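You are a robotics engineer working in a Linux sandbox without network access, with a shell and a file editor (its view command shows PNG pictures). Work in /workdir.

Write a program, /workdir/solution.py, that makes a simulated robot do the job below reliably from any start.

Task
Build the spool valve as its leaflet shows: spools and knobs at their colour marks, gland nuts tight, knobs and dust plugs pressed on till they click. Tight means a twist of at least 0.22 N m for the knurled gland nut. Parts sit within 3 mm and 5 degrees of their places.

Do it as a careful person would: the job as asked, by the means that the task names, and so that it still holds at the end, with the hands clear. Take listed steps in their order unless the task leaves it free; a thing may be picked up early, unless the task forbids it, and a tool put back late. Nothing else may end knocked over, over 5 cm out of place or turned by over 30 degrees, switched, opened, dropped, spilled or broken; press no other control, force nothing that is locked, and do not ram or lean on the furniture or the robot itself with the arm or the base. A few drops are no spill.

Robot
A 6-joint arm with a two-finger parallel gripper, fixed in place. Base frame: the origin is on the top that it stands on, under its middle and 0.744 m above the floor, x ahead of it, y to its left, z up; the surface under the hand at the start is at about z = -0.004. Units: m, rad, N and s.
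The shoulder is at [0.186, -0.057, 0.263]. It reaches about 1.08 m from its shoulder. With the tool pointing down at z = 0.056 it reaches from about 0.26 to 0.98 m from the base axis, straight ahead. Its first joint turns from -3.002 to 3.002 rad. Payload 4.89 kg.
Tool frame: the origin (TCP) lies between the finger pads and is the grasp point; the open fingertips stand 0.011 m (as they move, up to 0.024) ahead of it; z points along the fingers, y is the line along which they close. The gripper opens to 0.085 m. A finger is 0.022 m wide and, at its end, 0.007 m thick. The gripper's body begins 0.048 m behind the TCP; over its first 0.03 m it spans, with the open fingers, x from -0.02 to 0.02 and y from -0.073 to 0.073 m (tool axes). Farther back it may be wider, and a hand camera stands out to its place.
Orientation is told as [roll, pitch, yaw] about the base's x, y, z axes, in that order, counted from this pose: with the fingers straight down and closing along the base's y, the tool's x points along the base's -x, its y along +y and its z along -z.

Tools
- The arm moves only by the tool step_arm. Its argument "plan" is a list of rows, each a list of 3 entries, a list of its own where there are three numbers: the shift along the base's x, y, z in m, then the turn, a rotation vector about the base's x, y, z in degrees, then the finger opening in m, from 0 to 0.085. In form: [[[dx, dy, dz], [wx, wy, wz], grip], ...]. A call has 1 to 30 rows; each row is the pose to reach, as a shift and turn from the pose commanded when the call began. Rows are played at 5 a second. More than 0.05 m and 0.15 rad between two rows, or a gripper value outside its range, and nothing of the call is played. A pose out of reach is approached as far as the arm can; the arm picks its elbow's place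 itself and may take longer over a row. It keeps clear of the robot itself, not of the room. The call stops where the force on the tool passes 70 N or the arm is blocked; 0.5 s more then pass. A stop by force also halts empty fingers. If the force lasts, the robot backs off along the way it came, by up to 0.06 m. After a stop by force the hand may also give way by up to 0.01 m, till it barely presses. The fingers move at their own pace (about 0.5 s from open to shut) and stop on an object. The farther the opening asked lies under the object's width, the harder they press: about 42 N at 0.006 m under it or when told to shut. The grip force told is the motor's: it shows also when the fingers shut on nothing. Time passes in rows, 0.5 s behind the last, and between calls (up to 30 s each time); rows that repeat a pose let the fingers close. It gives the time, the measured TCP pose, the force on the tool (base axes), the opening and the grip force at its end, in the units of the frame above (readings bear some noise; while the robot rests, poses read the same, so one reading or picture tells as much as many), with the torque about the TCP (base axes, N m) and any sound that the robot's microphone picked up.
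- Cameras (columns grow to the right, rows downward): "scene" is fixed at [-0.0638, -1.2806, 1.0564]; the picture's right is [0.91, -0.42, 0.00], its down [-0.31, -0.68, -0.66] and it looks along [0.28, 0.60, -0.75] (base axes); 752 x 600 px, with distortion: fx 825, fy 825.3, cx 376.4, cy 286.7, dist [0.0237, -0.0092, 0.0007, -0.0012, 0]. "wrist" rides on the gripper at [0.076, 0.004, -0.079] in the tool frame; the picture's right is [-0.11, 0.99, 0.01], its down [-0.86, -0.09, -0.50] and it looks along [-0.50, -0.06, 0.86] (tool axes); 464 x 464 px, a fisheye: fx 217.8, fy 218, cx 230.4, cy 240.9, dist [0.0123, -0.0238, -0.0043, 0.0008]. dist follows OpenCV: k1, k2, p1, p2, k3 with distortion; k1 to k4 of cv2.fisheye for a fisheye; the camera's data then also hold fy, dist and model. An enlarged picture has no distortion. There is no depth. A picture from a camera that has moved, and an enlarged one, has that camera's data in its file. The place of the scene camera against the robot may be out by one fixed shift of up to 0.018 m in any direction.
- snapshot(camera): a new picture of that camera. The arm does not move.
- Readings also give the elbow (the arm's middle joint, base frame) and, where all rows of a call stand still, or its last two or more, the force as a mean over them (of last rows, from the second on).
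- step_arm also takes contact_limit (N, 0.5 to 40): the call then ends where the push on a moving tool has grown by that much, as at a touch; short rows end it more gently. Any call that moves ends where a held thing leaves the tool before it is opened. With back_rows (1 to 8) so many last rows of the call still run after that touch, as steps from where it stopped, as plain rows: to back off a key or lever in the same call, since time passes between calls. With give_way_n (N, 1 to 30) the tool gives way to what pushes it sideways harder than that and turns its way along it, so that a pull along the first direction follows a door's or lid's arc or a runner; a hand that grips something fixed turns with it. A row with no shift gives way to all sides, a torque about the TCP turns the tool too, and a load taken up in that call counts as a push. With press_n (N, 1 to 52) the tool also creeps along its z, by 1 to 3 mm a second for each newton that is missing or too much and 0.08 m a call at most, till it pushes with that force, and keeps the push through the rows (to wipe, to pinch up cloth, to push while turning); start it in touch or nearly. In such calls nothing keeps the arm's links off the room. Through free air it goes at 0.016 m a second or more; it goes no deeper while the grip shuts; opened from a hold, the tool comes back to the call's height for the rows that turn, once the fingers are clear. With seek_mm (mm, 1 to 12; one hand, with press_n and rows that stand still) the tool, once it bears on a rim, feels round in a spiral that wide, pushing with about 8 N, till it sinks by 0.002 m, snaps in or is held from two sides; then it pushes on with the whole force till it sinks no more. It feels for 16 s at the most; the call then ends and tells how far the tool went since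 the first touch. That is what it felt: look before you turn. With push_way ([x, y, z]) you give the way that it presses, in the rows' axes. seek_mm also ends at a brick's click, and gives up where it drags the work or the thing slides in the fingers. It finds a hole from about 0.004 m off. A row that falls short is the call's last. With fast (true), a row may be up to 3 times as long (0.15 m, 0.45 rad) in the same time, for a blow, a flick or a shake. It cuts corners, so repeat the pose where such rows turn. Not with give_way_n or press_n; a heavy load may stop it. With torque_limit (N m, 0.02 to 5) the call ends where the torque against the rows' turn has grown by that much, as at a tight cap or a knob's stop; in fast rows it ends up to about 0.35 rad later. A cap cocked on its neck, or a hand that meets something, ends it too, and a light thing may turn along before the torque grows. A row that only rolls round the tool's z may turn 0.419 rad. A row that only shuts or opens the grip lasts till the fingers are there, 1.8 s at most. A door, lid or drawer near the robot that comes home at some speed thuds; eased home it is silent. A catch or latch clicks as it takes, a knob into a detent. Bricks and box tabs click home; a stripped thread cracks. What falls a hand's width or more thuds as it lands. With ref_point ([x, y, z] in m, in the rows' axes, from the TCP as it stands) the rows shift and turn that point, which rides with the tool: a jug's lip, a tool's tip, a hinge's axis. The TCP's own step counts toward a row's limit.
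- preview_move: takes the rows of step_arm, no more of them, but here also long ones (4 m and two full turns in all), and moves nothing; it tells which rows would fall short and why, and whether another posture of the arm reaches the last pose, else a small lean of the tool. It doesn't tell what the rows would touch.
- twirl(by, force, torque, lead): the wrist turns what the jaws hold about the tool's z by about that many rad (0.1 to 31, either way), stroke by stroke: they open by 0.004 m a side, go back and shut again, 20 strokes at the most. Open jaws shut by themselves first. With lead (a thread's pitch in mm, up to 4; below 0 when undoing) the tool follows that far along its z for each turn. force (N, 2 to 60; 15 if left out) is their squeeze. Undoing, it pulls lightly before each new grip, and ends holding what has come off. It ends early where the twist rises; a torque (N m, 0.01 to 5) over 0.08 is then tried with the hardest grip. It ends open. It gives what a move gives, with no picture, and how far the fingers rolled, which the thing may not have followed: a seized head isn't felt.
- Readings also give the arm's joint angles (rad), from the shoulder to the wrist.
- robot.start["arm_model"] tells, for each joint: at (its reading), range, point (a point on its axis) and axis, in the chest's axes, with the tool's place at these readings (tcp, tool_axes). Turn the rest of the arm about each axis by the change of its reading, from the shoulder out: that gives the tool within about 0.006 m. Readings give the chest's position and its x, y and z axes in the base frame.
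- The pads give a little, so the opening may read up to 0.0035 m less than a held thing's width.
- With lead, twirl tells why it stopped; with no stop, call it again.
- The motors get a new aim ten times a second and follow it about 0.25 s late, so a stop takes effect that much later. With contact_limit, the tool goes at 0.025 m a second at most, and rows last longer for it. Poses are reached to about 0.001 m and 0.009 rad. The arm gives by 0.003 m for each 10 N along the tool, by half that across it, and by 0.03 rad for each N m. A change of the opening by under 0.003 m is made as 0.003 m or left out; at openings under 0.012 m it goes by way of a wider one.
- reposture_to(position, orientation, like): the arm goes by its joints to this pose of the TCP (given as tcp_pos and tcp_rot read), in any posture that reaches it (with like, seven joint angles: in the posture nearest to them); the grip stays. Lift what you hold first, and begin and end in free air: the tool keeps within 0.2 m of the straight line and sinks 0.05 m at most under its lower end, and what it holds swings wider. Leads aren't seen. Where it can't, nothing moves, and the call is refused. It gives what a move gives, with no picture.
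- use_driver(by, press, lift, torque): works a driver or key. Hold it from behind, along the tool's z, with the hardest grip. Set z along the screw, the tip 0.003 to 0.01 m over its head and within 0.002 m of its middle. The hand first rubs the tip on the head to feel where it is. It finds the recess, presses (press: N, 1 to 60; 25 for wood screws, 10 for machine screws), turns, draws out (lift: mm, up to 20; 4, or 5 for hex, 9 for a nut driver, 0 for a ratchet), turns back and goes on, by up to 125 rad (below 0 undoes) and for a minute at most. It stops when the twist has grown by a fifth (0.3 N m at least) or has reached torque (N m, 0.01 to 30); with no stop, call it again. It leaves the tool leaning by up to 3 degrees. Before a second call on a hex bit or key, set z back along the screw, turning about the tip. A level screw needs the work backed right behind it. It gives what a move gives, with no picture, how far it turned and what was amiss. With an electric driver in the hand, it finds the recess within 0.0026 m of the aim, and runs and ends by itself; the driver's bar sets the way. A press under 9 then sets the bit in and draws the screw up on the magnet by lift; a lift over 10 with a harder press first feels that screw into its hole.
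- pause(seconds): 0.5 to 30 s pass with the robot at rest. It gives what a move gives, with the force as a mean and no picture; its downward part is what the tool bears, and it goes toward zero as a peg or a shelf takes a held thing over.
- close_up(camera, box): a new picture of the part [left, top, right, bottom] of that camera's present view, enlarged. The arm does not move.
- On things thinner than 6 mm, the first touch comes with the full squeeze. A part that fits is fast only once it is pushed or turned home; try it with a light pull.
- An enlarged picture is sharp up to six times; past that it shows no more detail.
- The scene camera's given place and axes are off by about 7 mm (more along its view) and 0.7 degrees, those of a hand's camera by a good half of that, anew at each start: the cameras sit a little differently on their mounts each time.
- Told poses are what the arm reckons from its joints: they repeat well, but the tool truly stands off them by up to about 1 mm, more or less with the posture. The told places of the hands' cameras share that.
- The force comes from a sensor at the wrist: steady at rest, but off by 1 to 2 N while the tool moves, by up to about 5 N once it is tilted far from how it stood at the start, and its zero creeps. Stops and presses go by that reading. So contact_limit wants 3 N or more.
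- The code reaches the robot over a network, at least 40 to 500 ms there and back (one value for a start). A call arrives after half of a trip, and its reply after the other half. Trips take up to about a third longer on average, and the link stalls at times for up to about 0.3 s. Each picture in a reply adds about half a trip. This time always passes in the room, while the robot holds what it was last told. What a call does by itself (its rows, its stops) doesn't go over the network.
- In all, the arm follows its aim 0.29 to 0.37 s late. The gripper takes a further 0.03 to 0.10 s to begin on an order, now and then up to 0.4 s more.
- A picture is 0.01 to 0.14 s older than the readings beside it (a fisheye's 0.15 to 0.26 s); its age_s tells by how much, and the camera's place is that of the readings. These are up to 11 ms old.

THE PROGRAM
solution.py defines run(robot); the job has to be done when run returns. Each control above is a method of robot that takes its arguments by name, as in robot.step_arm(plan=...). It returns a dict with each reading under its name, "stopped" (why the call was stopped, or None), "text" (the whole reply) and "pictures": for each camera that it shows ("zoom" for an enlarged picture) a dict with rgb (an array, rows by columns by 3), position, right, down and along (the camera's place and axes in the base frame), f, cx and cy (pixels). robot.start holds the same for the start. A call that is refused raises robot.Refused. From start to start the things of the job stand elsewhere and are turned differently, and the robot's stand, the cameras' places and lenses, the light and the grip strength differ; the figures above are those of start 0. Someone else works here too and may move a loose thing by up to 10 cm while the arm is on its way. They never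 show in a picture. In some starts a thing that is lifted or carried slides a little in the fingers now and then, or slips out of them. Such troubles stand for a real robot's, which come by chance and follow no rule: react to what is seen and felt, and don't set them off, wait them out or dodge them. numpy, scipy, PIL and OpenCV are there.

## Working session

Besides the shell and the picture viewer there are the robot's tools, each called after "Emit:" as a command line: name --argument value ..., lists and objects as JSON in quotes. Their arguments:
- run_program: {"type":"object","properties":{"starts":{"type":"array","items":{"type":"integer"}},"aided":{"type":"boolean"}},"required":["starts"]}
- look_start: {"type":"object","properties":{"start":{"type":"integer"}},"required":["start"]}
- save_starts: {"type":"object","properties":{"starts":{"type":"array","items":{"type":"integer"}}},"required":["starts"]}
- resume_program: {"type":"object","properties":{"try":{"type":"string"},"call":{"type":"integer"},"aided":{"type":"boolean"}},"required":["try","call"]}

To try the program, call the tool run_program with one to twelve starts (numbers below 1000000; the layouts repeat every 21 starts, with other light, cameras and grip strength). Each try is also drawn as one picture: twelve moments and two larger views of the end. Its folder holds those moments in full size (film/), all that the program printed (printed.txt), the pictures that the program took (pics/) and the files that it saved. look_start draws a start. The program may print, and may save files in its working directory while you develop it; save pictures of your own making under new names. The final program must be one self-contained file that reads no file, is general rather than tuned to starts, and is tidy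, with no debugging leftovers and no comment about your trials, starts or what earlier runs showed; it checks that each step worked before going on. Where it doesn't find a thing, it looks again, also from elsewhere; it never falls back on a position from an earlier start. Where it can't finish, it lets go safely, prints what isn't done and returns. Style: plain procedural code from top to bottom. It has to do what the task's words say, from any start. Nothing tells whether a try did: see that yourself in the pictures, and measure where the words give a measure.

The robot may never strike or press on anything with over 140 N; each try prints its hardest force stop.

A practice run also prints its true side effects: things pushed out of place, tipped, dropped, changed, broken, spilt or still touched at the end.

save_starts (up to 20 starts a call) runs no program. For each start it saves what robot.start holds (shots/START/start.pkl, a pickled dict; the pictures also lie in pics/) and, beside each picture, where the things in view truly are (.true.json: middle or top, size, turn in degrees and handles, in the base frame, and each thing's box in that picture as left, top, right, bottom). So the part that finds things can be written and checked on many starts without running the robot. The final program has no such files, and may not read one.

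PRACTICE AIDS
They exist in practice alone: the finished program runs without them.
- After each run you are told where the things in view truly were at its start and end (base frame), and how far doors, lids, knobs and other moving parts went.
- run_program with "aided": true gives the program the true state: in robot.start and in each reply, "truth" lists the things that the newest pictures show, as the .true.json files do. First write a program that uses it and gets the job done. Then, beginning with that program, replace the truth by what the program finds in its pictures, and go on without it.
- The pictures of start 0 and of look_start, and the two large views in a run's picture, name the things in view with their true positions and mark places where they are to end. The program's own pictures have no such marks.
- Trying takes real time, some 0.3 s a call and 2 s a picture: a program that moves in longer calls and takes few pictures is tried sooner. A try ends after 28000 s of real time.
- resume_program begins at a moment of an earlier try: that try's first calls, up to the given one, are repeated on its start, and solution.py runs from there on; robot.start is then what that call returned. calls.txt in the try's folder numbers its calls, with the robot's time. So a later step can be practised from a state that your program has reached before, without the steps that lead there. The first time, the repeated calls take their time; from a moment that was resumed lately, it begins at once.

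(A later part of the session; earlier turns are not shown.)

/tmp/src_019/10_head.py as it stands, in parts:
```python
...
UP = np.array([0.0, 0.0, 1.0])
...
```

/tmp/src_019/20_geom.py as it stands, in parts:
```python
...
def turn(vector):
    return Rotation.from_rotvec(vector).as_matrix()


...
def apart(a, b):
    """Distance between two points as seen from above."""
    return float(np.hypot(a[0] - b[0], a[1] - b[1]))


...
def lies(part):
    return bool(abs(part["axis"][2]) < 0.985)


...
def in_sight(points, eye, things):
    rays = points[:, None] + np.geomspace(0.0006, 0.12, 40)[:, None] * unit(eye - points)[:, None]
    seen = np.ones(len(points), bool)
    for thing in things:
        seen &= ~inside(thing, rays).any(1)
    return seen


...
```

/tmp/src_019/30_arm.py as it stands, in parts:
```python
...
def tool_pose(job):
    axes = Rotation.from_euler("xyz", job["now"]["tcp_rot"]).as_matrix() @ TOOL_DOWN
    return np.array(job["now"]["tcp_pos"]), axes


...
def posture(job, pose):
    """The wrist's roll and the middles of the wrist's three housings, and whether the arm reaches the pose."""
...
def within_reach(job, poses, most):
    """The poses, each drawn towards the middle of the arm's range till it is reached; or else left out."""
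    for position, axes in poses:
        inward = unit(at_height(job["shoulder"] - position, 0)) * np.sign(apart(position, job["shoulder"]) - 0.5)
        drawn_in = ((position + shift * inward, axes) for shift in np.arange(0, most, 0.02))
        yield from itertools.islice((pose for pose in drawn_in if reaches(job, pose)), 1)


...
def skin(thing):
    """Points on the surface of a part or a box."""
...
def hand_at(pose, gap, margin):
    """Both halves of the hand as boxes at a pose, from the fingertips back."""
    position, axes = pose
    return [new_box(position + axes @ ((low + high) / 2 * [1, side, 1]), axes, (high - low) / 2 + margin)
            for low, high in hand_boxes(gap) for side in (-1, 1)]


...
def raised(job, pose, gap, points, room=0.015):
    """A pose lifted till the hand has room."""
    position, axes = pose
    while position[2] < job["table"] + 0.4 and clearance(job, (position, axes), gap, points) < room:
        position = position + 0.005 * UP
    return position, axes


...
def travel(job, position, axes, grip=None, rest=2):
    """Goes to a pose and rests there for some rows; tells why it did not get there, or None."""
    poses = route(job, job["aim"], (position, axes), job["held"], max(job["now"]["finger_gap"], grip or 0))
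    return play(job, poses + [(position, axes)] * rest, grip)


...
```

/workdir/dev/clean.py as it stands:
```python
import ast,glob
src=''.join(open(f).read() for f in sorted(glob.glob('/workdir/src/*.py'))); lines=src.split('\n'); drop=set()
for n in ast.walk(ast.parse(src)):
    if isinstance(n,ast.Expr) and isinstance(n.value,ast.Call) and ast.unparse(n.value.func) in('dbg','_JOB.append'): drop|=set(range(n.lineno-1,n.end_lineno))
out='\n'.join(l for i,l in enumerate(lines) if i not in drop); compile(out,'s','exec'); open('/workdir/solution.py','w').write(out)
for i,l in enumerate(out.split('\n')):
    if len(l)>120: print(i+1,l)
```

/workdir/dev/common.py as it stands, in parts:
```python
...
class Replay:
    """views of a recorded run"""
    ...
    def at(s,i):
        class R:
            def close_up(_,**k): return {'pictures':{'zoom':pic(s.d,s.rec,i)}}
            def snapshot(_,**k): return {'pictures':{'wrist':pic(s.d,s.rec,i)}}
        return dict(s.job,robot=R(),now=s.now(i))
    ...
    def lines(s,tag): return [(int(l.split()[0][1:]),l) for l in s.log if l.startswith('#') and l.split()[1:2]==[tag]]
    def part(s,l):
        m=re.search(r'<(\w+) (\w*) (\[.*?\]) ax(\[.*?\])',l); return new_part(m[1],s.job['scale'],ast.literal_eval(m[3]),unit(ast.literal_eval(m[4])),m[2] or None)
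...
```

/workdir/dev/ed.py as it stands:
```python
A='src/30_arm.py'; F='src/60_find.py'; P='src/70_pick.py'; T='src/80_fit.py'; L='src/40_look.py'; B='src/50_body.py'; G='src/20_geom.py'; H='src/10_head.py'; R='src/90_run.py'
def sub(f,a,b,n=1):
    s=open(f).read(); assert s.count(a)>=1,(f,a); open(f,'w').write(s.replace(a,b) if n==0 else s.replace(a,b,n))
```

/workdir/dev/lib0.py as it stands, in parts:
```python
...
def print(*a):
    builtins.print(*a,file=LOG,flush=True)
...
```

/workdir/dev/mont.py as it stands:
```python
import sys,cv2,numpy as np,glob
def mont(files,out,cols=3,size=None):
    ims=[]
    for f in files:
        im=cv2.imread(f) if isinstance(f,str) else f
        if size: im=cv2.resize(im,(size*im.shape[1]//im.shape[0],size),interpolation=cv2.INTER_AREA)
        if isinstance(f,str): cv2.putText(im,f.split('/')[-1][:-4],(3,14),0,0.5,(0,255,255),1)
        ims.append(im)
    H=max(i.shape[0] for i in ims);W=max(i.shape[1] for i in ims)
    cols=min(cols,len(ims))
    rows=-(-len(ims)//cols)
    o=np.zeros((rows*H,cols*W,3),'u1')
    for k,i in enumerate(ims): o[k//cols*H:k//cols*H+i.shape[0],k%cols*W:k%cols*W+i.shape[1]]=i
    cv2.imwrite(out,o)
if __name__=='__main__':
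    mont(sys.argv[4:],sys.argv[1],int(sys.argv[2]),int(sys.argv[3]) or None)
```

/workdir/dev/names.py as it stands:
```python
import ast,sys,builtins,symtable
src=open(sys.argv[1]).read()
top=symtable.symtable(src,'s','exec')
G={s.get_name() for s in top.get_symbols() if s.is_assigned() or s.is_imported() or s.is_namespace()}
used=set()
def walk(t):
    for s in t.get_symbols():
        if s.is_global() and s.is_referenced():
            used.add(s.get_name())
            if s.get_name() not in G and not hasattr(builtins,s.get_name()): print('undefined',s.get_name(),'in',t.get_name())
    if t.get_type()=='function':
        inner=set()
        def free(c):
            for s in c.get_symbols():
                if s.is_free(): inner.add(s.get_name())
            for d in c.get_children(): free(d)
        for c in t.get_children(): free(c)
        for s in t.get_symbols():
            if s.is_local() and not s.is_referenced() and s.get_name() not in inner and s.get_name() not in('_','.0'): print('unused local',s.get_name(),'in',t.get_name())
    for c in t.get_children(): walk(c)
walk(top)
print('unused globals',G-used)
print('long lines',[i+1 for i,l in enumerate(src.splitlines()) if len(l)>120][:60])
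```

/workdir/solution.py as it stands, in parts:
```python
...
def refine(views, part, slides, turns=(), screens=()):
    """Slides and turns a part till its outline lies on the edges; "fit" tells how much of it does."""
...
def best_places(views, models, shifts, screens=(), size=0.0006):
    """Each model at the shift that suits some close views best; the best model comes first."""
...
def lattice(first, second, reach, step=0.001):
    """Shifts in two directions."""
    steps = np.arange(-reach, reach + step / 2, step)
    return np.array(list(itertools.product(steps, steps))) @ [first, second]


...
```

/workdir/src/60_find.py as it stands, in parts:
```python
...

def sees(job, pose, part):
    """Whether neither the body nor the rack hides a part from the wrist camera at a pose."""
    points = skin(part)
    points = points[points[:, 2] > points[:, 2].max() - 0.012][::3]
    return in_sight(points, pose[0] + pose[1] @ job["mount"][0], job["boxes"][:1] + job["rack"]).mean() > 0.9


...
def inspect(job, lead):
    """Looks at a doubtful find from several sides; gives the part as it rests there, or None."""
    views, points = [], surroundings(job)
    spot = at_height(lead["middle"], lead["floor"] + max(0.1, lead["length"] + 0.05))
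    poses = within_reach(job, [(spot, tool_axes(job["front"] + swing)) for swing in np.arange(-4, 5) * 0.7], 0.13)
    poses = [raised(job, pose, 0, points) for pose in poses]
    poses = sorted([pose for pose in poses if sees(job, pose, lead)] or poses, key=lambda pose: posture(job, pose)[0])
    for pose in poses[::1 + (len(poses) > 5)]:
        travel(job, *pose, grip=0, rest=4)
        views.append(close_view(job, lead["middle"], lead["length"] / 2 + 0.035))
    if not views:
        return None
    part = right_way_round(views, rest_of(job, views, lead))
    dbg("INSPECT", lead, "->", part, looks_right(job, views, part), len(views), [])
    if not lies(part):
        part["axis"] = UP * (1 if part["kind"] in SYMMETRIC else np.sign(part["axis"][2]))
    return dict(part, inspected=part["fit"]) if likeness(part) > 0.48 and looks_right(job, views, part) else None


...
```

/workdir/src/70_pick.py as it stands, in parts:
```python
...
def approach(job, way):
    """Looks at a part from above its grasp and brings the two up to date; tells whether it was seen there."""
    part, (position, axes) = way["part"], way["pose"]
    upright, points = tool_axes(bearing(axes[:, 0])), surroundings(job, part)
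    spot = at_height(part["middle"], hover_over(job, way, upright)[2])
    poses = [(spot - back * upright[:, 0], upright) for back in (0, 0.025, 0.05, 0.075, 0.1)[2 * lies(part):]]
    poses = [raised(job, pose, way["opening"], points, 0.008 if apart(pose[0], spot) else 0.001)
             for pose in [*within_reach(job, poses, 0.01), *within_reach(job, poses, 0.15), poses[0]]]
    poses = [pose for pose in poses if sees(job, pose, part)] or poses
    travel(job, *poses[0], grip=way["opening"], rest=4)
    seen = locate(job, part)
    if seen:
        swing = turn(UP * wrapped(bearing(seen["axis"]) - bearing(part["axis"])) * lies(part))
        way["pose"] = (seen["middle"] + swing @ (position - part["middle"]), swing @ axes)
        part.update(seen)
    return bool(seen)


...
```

```bash
cd /workdir && cat > /tmp/e.py <<'EOF'
exec(open('dev/ed.py').read())
sub(F,'''def sees(job, pose, part):
    """Whether neither the body nor the rack hides a part from the wrist camera at a pose."""
    points = skin(part)
    points = points[points[:, 2] > points[:, 2].max() - 0.012][::3]
    return in_sight(points, pose[0] + pose[1] @ job["mount"][0], job["boxes"][:1] + job["rack"]).mean() > 0.9
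''','''def sees(job, pose, gap, part):
    """Whether the body, the rack and the fingers leave a part in the wrist camera's sight at a pose."""
    points, screens = skin(part), job["boxes"][:1] + job["rack"] + hand_at(pose, gap, 0)[:6]
    points = points[points[:, 2] > points[:, 2].max() - 0.012][::3]
    return in_sight(points, pose[0] + pose[1] @ job["mount"][0], screens).mean() > 0.9
''')
sub(F,'''    poses = sorted([pose for pose in poses if sees(job, pose, lead)] or poses, key=lambda pose: posture(job, pose)[0])
''','''    poses = [pose for pose in poses if sees(job, pose, 0, lead)] or poses
    poses.sort(key=lambda pose: posture(job, pose)[0])
''')
sub(P,'''    poses = [raised(job, pose, way["opening"], points, 0.008 if apart(pose[0], spot) else 0.001)
             for pose in [*within_reach(job, poses, 0.01), *within_reach(job, poses, 0.15), poses[0]]]
    poses = [pose for pose in poses if sees(job, pose, part)] or poses
    travel(job, *poses[0], grip=way["opening"], rest=4)
''','''    turned = [(spot, turn(UP * swing) @ upright) for swing in (0.7, -0.7, 1.4, -1.4, 2.1, -2.1)]
    poses = [raised(job, pose, way["opening"], points, 0.008 if apart(pose[0], spot) else 0.001)
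             for pose in [*within_reach(job, poses, 0.01), *within_reach(job, poses + turned, 0.15), poses[0]]]
    pose = next((pose for pose in poses if sees(job, pose, way["opening"], part)), poses[0])
    travel(job, *pose, grip=way["opening"], rest=4)
''')
EOF
python /tmp/e.py; cat dev/t46.py; cat > dev/t49.py <<'EOF'
exec(open('/workdir/dev/common.py').read())
# how often would the fingers now count as hiding the part at recorded approach poses
import collections
for run in sorted(glob.glob('/workdir/runs/01[89]*')):
    R=Replay(run.split('/')[-1]); bad=[]; n=0
    for i,l in R.lines('LOCATE'):
        p=R.part(l); job=R.at(i); n+=1
        if not sees(job,tool_pose(job),job['now']['finger_gap'],p): bad.append(f"{p['kind']}{'L' if lies(p) else ''}@{i}")
    print(run[-11:],n,' '.join(bad))
EOF
timeout 500 python dev/t49.py 2>&1 | cut -c1-200 | tail -20
```

```text
exec(open('/workdir/dev/common.py').read())
class Rb:
    def preview_move(s,plan): return {'text':'ok'}
def state(run,n):
    job,k=pickle.load(open(f'/workdir/runs/{run}/state_{n}.pkl','rb')); job.update(backdrop=[],robot=Rb(),unreached=[]); return job,job['seats'][k]
if __name__=='__main__':
    job,seat=state('017_start43',697)
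    p=[p for p in job['loose'] if p['kind']=='bush'][0]
    dbg([q for q in job['loose'] if apart(q['middle'],p['middle'])<0.1], (p['middle']-job['origin'])@job['axes'])
    for w in grasps(job,p,p)[:4]: dbg(w['merit'],w['opening'],w['pose'][0],w['held'],room_for(job,w['pose'],w['opening'],surroundings(job,p,False)),clearance(job,w['pose'],w['opening'],job['clutter']))
    job,seat=state('017_start43',1316)
    p=[p for p in job['loose'] if p['kind']=='plug'][0]; dbg((p['middle']-job['origin'])@job['axes'],p['axis']@job['axes'])
    W=grasps(job,p,p); print(len(W))
018_start23 29 
018_start24 27 
018_start25 44 
018_start27 41 
018_start30 36 
018_start49 41 
018_start50 54 nut@964 plug@1263
019_start44 45 
019_start45 34 
019_start46 29 plugL@836
019_start47 66 
019_start48 57 knobL@756 knobL@782 knobL@808 knobL@850 knobL@892 knobL@934 knobL@976 knobL@1018 knobL@1060 knobL@1102 knobL@1144 knobL@1186 knobL@1228 knobL@1268
019_start51 40 
019_start63 45 
```

```bash
cd /workdir && python dev/clean.py | cut -c1-200; python dev/names.py solution.py | cut -c1-200 | head -20; wc -l solution.py; grep -n "dbg\|_JOB\|_TRUTH\|truth" solution.py | head; rm -rf /tmp/src_019; cp -r src /tmp/src_020
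```

```text
1453     slid = [refine([view], model, [x, y, z], [y]) for model in [same, *best_places([view], models, lattice(x, z, 0.012))[:6]]]
unused local ring in skin
unused local but in surroundings
unused local margin in hand_at
unused local position in hand_at
unused local axes in hand_at
unused local hues in name_colours
unused local point in faces
unused local angles in rest_axes
unused local screens in best_places
unused local size in best_places
unused local points in inspect
unused local spot in inspect
unused local known in list_parts
unused local slopes in best_way
unused local points in approach
unused local spot in approach
unused globals {'run'}
long lines [1453]
1730 solution.py
```

```bash
cd /workdir && cat > /tmp/e.py <<'EOF'
exec(open('dev/ed.py').read())
sub(P,'''    slid = [refine([view], model, [x, y, z], [y]) for model in [same, *best_places([view], models, lattice(x, z, 0.012))[:6]]]
''','''    models = [same, *best_places([view], models, lattice(x, z, 0.012))[:6]]
    slid = [refine([view], model, [x, y, z], [y]) for model in models]
''')
EOF
python /tmp/e.py; python dev/clean.py | cut -c1-200; python -c "import ast;ast.parse(open('/workdir/solution.py').read())"; sed -n 1385,1480p solution.py
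```

```text
    part = way["part"]
    top = max(job["table"] + 0.06, part["middle"][2] + depth_under(part) + 0.012)
    return at_height(way["pose"][0], top + finger_depth(axes, way["opening"]))


def approach(job, way):
    """Looks at a part from above its grasp and brings the two up to date; tells whether it was seen there."""
    part, (position, axes) = way["part"], way["pose"]
    upright, points = tool_axes(bearing(axes[:, 0])), surroundings(job, part)
    spot = at_height(part["middle"], hover_over(job, way, upright)[2])
    poses = [(spot - back * upright[:, 0], upright) for back in (0, 0.025, 0.05, 0.075, 0.1)[2 * lies(part):]]
    turned = [(spot, turn(UP * swing) @ upright) for swing in (0.7, -0.7, 1.4, -1.4, 2.1, -2.1)]
    poses = [raised(job, pose, way["opening"], points, 0.008 if apart(pose[0], spot) else 0.001)
             for pose in [*within_reach(job, poses, 0.01), *within_reach(job, poses + turned, 0.15), poses[0]]]
    pose = next((pose for pose in poses if sees(job, pose, way["opening"], part)), poses[0])
    travel(job, *pose, grip=way["opening"], rest=4)
    seen = locate(job, part)
    if seen:
        swing = turn(UP * wrapped(bearing(seen["axis"]) - bearing(part["axis"])) * lies(part))
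        way["pose"] = (seen["middle"] + swing @ (position - part["middle"]), swing @ axes)
        part.update(seen)
    return bool(seen)


def holding(job):
    return bool(job["held"]) and abs(job["now"]["finger_gap"] - job["held"]["width"]) < 0.003


def let_go(job, lift):
    set_grip(job, max(job["held"]["width"], job["now"]["finger_gap"]) + 0.009)
    job["held"] = None
    rise(job, lift)


def take(job, way):
    """Lowers the open fingers round a part and grips it; tells whether it is held."""
    position, axes = way["pose"]
    hover = hover_over(job, way, axes)
    if np.linalg.norm(hover - job["aim"][0]) < 0.004 and np.trace(axes.T @ job["aim"][1]) > 2.99:
        move(job, hover - 0.004 * UP, axes, rest=1)
    elif travel(job, hover, axes, rest=4):
        return False
    touched = feel_down(job, position[2], 5, 0.005)
    if np.linalg.norm(tool_pose(job)[0] - position) > (0.0025 if touched else 0.005):
        rise(job, hover[2] - job["aim"][0][2])
        return False
    set_grip(job, way["part"]["length"] - 0.005 if by_ends(way["held"]) else 0)
    job["held"] = held = in_tool(in_base(way["held"], way["pose"]), tool_pose(job))
    if by_ends(held):
        held["width"] = np.clip(job["now"]["finger_gap"], held["length"], held["width"])
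    if not holding(job):
        let_go(job, hover[2] - job["aim"][0][2])
        return False
    job["loose"] = [other for other in job["loose"] if other is not way["part"]]
    held["middle"] = held["middle"] * [1, 0, 1]
    held["axis"] = unit(held["axis"] * ([0, 1, 0] if by_ends(held) else [1, 0, 1]))
    return True


def check_hold(job):
    """Sees how the part now sits between the fingers; tells whether it is still there."""
    if not holding(job):
        return False
    part = in_base(job["held"], tool_pose(job))
    view = close_view(job, part["middle"], part["length"] / 2 + 0.026)
    part, (x, y, z) = in_base(job["held"], view["tool"]), view["tool"][1].T
    same = refine([view], part, [x, y])
    models = [dict(part, axis=turn(y * angle) @ part["axis"]) for angle in np.arange(-10, 11) * 0.03]
    models = [same, *best_places([view], models, lattice(x, z, 0.012))[:6]]
    slid = [refine([view], model, [x, y, z], [y]) for model in models]
    merits = [seen["fit"] - 0.04 - 15 * np.linalg.norm(seen["middle"] - part["middle"])
              - 0.5 * np.linalg.norm(seen["axis"] - part["axis"]) for seen in slid]
    best = slid[np.argmax(merits)]
    best = best if max(merits) > same["fit"] else same
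    if best["fit"] > 0.4:
        job["held"] = in_tool(best, view["tool"])
    return True


def set_down(job, heading, place, slope):
    """Puts the held part on the bench; tells whether it was still there to put."""
    position, axes = resting_pose(job, job["held"], heading, place, slope)
    if travel(job, position + 0.02 * UP, axes, rest=4) or not check_hold(job):
        return False
    position, axes = resting_pose(job, job["held"], heading, place, slope)
    move(job, position + 0.012 * UP, axes)
    feel_down(job, position[2] - 0.0005, 4, 0.002)
    part = in_base(job["held"], (position, axes))
    part.update(middle=at_height(part["middle"], job["table"] + depth_under(part)), floor=job["table"])
    job["loose"].append(part)
    let_go(job, 0.05)
    return True


# ---------------------------------------------------------------- fitting a part
```

Emit:
run_program --starts '[64,65,66,67,68,69,70]'

```text
start 64: the program ran to its end; ended at 1201 s after 412 calls; force stops 0; side effects: none; picture: runs/020_start64/film.png
truly, at the start (base frame, m): steel sleeve middle [0.466, -0.657, 0.023], turned 84.0 degrees; brass guide bush middle [0.432, -0.696, 0.003], turned -118.0 degrees; seal ring middle [0.397, -0.595, 0.002], turned -96.0 degrees; red-banded spool middle [0.383, -0.328, 0.053], turned -88.0 degrees; steel sleeve middle [0.453, -0.328, 0.023], turned -35.0 degrees; brass guide bush middle [0.445, -0.621, 0.003], turned -56.0 degrees; seal ring middle [0.372, -0.439, 0.002], turned 171.0 degrees; yellow-banded spool middle [0.4, -0.278, 0.053], turned 161.0 degrees; steel sleeve middle [0.3, -0.348, 0.023], turned 11.0 degrees; brass guide bush middle [0.399, -0.554, 0.003], turned 1.0 degrees; seal ring middle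 [0.217, -0.583, 0.002], turned -111.0 degrees; green-banded spool middle [0.366, -0.378, 0.053], turned -68.0 degrees; knurled gland nut middle [0.169, -0.865, 0.008], turned 134.0 degrees; red knob middle [0.201, -0.766, 0.011], turned -74.0 degrees; knurled gland nut middle [0.184, -0.674, 0.008], turned 89.0 degrees; yellow knob middle [0.376, -0.859, 0.011], turned 117.0 degrees
truly, at the end (base frame, m): red-banded spool middle [0.344, -0.538, 0.055], turned -88.0 degrees; yellow-banded spool middle [0.346, -0.604, 0.055], turned 161.0 degrees; green-banded spool middle [0.349, -0.668, 0.055], turned -68.0 degrees; knurled gland nut middle [0.347, -0.603, 0.069], turned -59.0 degrees; red knob middle [0.344, -0.538, 0.107], turned -74.0 degrees; knurled gland nut middle [0.344, -0.538, 0.069], turned -104.0 degrees; yellow knob middle [0.346, -0.604, 0.107], turned 77.0 degrees; knurled gland nut middle [0.349, -0.668, 0.069], turned 118.0 degrees; green knob middle [0.349, -0.669, 0.107], turned 45.0 degrees; dust plug middle [0.3, -0.637, 0.059], turned -60.0 degrees; dust plug middle [0.298, -0.572, 0.059], turned -1.0 degrees; valve leaflet middle [0.633, -0.59, 0.134], turned -83.0 degrees; spool holder middle [0.383, -0.328, 0.012], turned -109.0 degrees
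The valve is built.

start 65: the program ran to its end; ended at 1238 s after 448 calls; force stops 0; side effects: none; picture: runs/020_start65/film.png
truly, at the start (base frame, m): steel sleeve middle [0.4, -0.625, 0.016], turned 11.0 degrees; brass guide bush middle [0.173, -0.641, -0.004], turned -150.0 degrees; seal ring middle [0.458, -0.567, -0.005], turned -134.0 degrees; red-banded spool middle [0.405, -0.335, 0.047], turned -12.0 degrees; steel sleeve middle [0.438, -0.439, 0.016], turned -51.0 degrees; brass guide bush middle [0.131, -0.373, -0.004], turned -116.0 degrees; seal ring middle [0.426, -0.716, -0.005], turned 8.0 degrees; yellow-banded spool middle [0.411, -0.227, 0.047], turned -135.0 degrees; steel sleeve middle [0.254, -0.346, 0.016], turned 96.0 degrees; brass guide bush middle [0.329, -0.363, -0.004], turned 29.0 degrees; seal ring middle [0.148, -0.272, -0.005], turned -133.0 degrees; green-banded spool middle [0.408, -0.281, 0.047], turned 101.0 degrees; knurled gland nut middle [0.224, -0.896, 0.001], turned -67.0 degrees; red knob middle [0.359, -0.746, 0.005], turned 23.0 degrees; knurled gland nut middle [0.288, -0.78, 0.001], turned -72.0 degrees; yellow knob middle [0.155, -0.794, 0.005], turned 166.0 degrees
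truly, at the end (base frame, m): red-banded spool middle [0.334, -0.473, 0.049], turned -11.0 degrees; yellow-banded spool middle [0.331, -0.54, 0.049], turned -135.0 degrees; green-banded spool middle [0.328, -0.606, 0.049], turned 101.0 degrees; knurled gland nut middle [0.328, -0.606, 0.063], turned -174.0 degrees; red knob middle [0.334, -0.473, 0.103], turned 22.0 degrees; knurled gland nut middle [0.334, -0.473, 0.063], turned -128.0 degrees; yellow knob middle [0.331, -0.54, 0.103], turned 166.0 degrees; knurled gland nut middle [0.331, -0.54, 0.063], turned -26.0 degrees; green knob middle [0.328, -0.606, 0.103], turned -168.0 degrees; dust plug middle [0.281, -0.571, 0.054], turned 99.0 degrees; dust plug middle [0.283, -0.504, 0.054], turned 54.0 degrees; valve leaflet middle [0.602, -0.618, 0.119], turned -92.0 degrees; spool holder middle [0.408, -0.281, 0.006], turned -93.0 degrees
The valve is built.

start 66: the program ran to its end; ended at 1032 s after 400 calls; force stops 0; side effects: none; picture: runs/020_start66/film.png
truly, at the start (base frame, m): steel sleeve middle [0.314, -0.624, 0.023], turned 148.0 degrees; brass guide bush middle [0.402, -0.738, 0.004], turned -2.0 degrees; seal ring middle [0.485, -0.463, 0.003], turned 71.0 degrees; red-banded spool middle [0.437, -0.291, 0.053], turned -89.0 degrees; steel sleeve middle [0.3, -0.162, 0.023], turned -49.0 degrees; brass guide bush middle [0.358, -0.293, 0.004], turned -169.0 degrees; seal ring middle [0.439, -0.397, 0.003], turned -1.0 degrees; yellow-banded spool middle [0.442, -0.188, 0.053], turned -172.0 degrees; steel sleeve middle [0.223, -0.45, 0.023], turned -159.0 degrees; brass guide bush middle [0.281, -0.337, 0.004], turned -45.0 degrees; seal ring middle [0.391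, -0.6, 0.003], turned 124.0 degrees; green-banded spool middle [0.44, -0.239, 0.053], turned 86.0 degrees; knurled gland nut middle [0.446, -0.557, 0.008], turned 57.0 degrees; red knob middle [0.221, -0.798, 0.012], turned -42.0 degrees; knurled gland nut middle [0.229, -0.31, 0.008], turned 79.0 degrees; yellow knob middle [0.48, -0.756, 0.012], turned -93.0 degrees
truly, at the end (base frame, m): knurled gland nut middle [0.371, -0.528, 0.068], turned 86.0 degrees; red knob middle [0.359, -0.4, 0.106], turned -42.0 degrees; knurled gland nut middle [0.365, -0.464, 0.068], turned 138.0 degrees; yellow knob middle [0.365, -0.463, 0.106], turned -93.0 degrees; knurled gland nut middle [0.359, -0.4, 0.068], turned 150.0 degrees; green knob middle [0.371, -0.527, 0.106], turned 61.0 degrees; dust plug middle [0.315, -0.436, 0.059], turned 122.0 degrees; dust plug middle [0.321, -0.5, 0.059], turned 26.0 degrees; valve leaflet middle [0.638, -0.465, 0.141], turned -80.0 degrees; spool holder middle [0.44, -0.239, 0.013], turned -93.0 degrees
The valve is built.

start 67: the program ran to its end; ended at 1111 s after 439 calls; force stops 0; side effects: none; picture: runs/020_start67/film.png
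truly, at the start (base frame, m): steel sleeve middle [0.229, -0.417, 0.02], turned 58.0 degrees; brass guide bush middle [0.369, -0.551, 0.0], turned 109.0 degrees; seal ring middle [0.367, -0.627, 0.0], turned 172.0 degrees; red-banded spool middle [0.386, -0.424, 0.051], turned 77.0 degrees; steel sleeve middle [0.311, -0.299, 0.02], turned 38.0 degrees; brass guide bush middle [0.395, -0.885, 0.0], turned -29.0 degrees; seal ring middle [0.106, -0.618, 0.0], turned -3.0 degrees; yellow-banded spool middle [0.381, -0.371, 0.051], turned 69.0 degrees; steel sleeve middle [0.127, -0.464, 0.02], turned -36.0 degrees; brass guide bush middle [0.118, -0.838, 0.0], turned -152.0 degrees; seal ring middle [0.359, -0.757, 0.0], turned -149.0 degrees; green-banded spool middle [0.377, -0.318, 0.051], turned 82.0 degrees; knurled gland nut middle [0.179, -0.762, 0.005], turned 137.0 degrees; red knob middle [0.095, -0.798, 0.009], turned -97.0 degrees; knurled gland nut middle [0.32, -0.878, 0.005], turned -88.0 degrees; yellow knob middle [0.168, -0.457, 0.009], turned 96.0 degrees
truly, at the end (base frame, m): red-banded spool middle [0.28, -0.564, 0.053], turned 76.0 degrees; yellow-banded spool middle [0.275, -0.63, 0.053], turned 70.0 degrees; green-banded spool middle [0.27, -0.696, 0.053], turned 81.0 degrees; knurled gland nut middle [0.28, -0.564, 0.067], turned 39.0 degrees; red knob middle [0.279, -0.564, 0.106], turned -97.0 degrees; knurled gland nut middle [0.275, -0.63, 0.067], turned 128.0 degrees; yellow knob middle [0.275, -0.63, 0.106], turned 96.0 degrees; knurled gland nut middle [0.27, -0.696, 0.067], turned 50.0 degrees; green knob middle [0.27, -0.696, 0.106], turned 79.0 degrees; dust plug middle [0.224, -0.66, 0.057], turned -157.0 degrees; dust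 plug middle [0.229, -0.594, 0.057], turned -95.0 degrees; valve leaflet middle [0.552, -0.557, 0.136], turned -97.0 degrees; spool holder middle [0.381, -0.371, 0.01], turned -85.0 degrees
The valve is built.

start 68: the program ran to its end; ended at 1195 s after 505 calls; force stops 0; side effects: none; picture: runs/020_start68/film.png
truly, at the start (base frame, m): steel sleeve middle [0.416, -0.272, 0.015], turned 10.0 degrees; brass guide bush middle [0.408, -0.008, -0.005], turned -21.0 degrees; seal ring middle [0.169, -0.195, -0.006], turned 172.0 degrees; red-banded spool middle [0.349, -0.034, 0.046], turned 27.0 degrees; steel sleeve middle [0.406, -0.448, 0.015], turned -7.0 degrees; brass guide bush middle [0.415, -0.396, -0.005], turned -139.0 degrees; seal ring middle [0.216, -0.29, -0.006], turned 66.0 degrees; yellow-banded spool middle [0.331, -0.14, 0.046], turned 139.0 degrees; steel sleeve middle [0.406, -0.337, 0.015], turned 113.0 degrees; brass guide bush middle [0.483, -0.629, -0.005], turned 21.0 degrees; seal ring middle [0.246, -0.687, -0.006], turned -89.0 degrees; green-banded spool middle [0.34, -0.087, 0.046], turned -25.0 degrees; knurled gland nut middle [0.268, -0.506, 0.0], turned 22.0 degrees; red knob middle [0.349, -0.647, 0.004], turned -93.0 degrees; knurled gland nut middle [0.154, -0.328, 0.0], turned 56.0 degrees; yellow knob middle [0.393, -0.55, 0.004], turned 118.0 degrees
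truly, at the end (base frame, m): red-banded spool middle [0.326, -0.275, 0.048], turned 14.0 degrees; yellow-banded spool middle [0.328, -0.341, 0.048], turned 139.0 degrees; green-banded spool middle [0.33, -0.407, 0.048], turned -26.0 degrees; knurled gland nut middle [0.328, -0.341, 0.062], turned 76.0 degrees; red knob middle [0.326, -0.275, 0.101], turned -93.0 degrees; knurled gland nut middle [0.326, -0.274, 0.062], turned 162.0 degrees; yellow knob middle [0.328, -0.341, 0.101], turned 119.0 degrees; knurled gland nut middle [0.33, -0.407, 0.062], turned -40.0 degrees; green knob middle [0.33, -0.407, 0.101], turned 57.0 degrees; dust plug middle [0.278, -0.309, 0.053], turned 54.0 degrees; dust plug middle [0.28, -0.375, 0.053], turned 23.0 degrees; valve leaflet middle [0.6, -0.326, 0.127], turned -97.0 degrees; spool holder middle [0.34, -0.087, 0.005], turned -99.0 degrees
The valve is built.

start 69: the program ran to its end; ended at 1088 s after 422 calls; force stops 0; side effects: none; picture: runs/020_start69/film.png
truly, at the start (base frame, m): steel sleeve middle [0.173, -0.325, 0.018], turned 45.0 degrees; brass guide bush middle [0.179, -0.426, -0.002], turned -165.0 degrees; seal ring middle [0.149, -0.846, -0.003], turned -158.0 degrees; red-banded spool middle [0.393, -0.361, 0.048], turned -17.0 degrees; steel sleeve middle [0.314, -0.336, 0.018], turned -134.0 degrees; brass guide bush middle [0.179, -0.687, -0.002], turned 86.0 degrees; seal ring middle [0.186, -0.618, -0.003], turned -135.0 degrees; yellow-banded spool middle [0.396, -0.414, 0.048], turned 179.0 degrees; steel sleeve middle [0.21, -0.272, 0.018], turned 166.0 degrees; brass guide bush middle [0.212, -0.566, -0.002], turned -68.0 degrees; seal ring middle [0.37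, -0.491, -0.003], turned 116.0 degrees; green-banded spool middle [0.389, -0.308, 0.048], turned -132.0 degrees; knurled gland nut middle [0.401, -0.768, 0.003], turned -141.0 degrees; red knob middle [0.242, -0.751, 0.007], turned 85.0 degrees; knurled gland nut middle [0.152, -0.77, 0.003], turned 62.0 degrees; yellow knob middle [0.127, -0.502, 0.007], turned -76.0 degrees
truly, at the end (base frame, m): red-banded spool middle [0.307, -0.491, 0.05], turned -16.0 degrees; yellow-banded spool middle [0.309, -0.557, 0.05], turned 179.0 degrees; green-banded spool middle [0.31, -0.622, 0.05], turned -132.0 degrees; knurled gland nut middle [0.307, -0.491, 0.064], turned 33.0 degrees; red knob middle [0.307, -0.491, 0.103], turned 35.0 degrees; knurled gland nut middle [0.309, -0.557, 0.064], turned -135.0 degrees; yellow knob middle [0.309, -0.557, 0.103], turned -76.0 degrees; knurled gland nut middle [0.31, -0.622, 0.064], turned -99.0 degrees; green knob middle [0.31, -0.622, 0.103], turned -9.0 degrees; dust plug middle [0.26, -0.525, 0.055], turned -40.0 degrees; dust plug middle [0.261, -0.59, 0.055], turned 110.0 degrees; spool holder middle [0.393, -0.361, 0.007], turned -86.0 degrees; valve leaflet middle [0.602, -0.615, 0.131], turned -91.0 degrees
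The valve is built.

start 70: the program ran to its end; ended at 930 s after 396 calls; force stops 0; side effects: none; picture: runs/020_start70/film.png
truly, at the start (base frame, m): steel sleeve middle [0.604, 0.024, 0.016], turned 48.0 degrees; brass guide bush middle [0.334, -0.022, -0.004], turned -86.0 degrees; seal ring middle [0.341, 0.112, -0.005], turned -33.0 degrees; red-banded spool middle [0.39, 0.158, 0.046], turned 112.0 degrees; steel sleeve middle [0.623, -0.022, 0.016], turned 21.0 degrees; brass guide bush middle [0.462, -0.141, -0.004], turned -29.0 degrees; seal ring middle [0.76, -0.097, -0.005], turned -143.0 degrees; yellow-banded spool middle [0.424, 0.117, 0.046], turned -66.0 degrees; steel sleeve middle [0.42, -0.058, 0.016], turned -31.0 degrees; brass guide bush middle [0.418, 0.241, -0.004], turned -50.0 degrees; seal ring middle [0.612, -0.267, -0.005], turned 79.0 degrees; green-banded spool middle [0.457, 0.077, 0.046], turned -126.0 degrees; knurled gland nut middle [0.671, -0.179, 0.001], turned -44.0 degrees; red knob middle [0.548, -0.291, 0.004], turned 93.0 degrees; knurled gland nut middle [0.614, -0.178, 0.001], turned 139.0 degrees; yellow knob middle [0.726, -0.288, 0.004], turned 33.0 degrees
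truly, at the end (base frame, m): red-banded spool middle [0.49, -0.019, 0.048], turned 112.0 degrees; yellow-banded spool middle [0.537, -0.065, 0.048], turned -66.0 degrees; green-banded spool middle [0.582, -0.111, 0.048], turned -126.0 degrees; knurled gland nut middle [0.537, -0.065, 0.062], turned -169.0 degrees; red knob middle [0.491, -0.019, 0.1], turned 93.0 degrees; knurled gland nut middle [0.582, -0.111, 0.062], turned -132.0 degrees; yellow knob middle [0.537, -0.065, 0.1], turned 33.0 degrees; knurled gland nut middle [0.491, -0.019, 0.062], turned 124.0 degrees; green knob middle [0.582, -0.111, 0.1], turned -160.0 degrees; dust plug middle [0.48, -0.076, 0.052], turned 74.0 degrees; dust plug middle [0.526, -0.122, 0.052], turned 82.0 degrees; spool holder middle [0.424, 0.117, 0.005], turned -51.0 degrees; valve leaflet middle [0.698, 0.168, 0.13], turned -48.0 degrees
The valve is built.
```

```bash
cd /workdir; md5sum solution.py; wc -l solution.py; ls runs | tail -8; ls runs/020_start64 runs/020_start64/film; head -5 runs/020_start64/calls.txt | cut -c1-250; grep -n twirl runs/020_start64/calls.txt | cut -c1-400
```

```text
681cd0fe7d8cb58f8d72220b4728f646  solution.py
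1731 solution.py
019_start63
020_start64
020_start65
020_start66
020_start67
020_start68
020_start69
020_start70
runs/020_start64:
calls.txt
film
film.png
pics
printed.txt
solution.py

runs/020_start64/film:
00_0s.png
01_40s.png
02_65s.png
03_106s.png
04_151s.png
05_224s.png
06_317s.png
07_403s.png
08_558s.png
09_884s.png
10_1028s.png
11_1201s.png
1 3.8 s step_arm
2 4.2 s close_up
3 7.1 s step_arm
4 7.5 s close_up
5 12.8 s step_arm
279:279 700.2 s twirl
280:280 726.2 s twirl
301:301 838.7 s twirl
302:302 864.4 s twirl
321:321 975.1 s twirl
322:322 1000.8 s twirl
```

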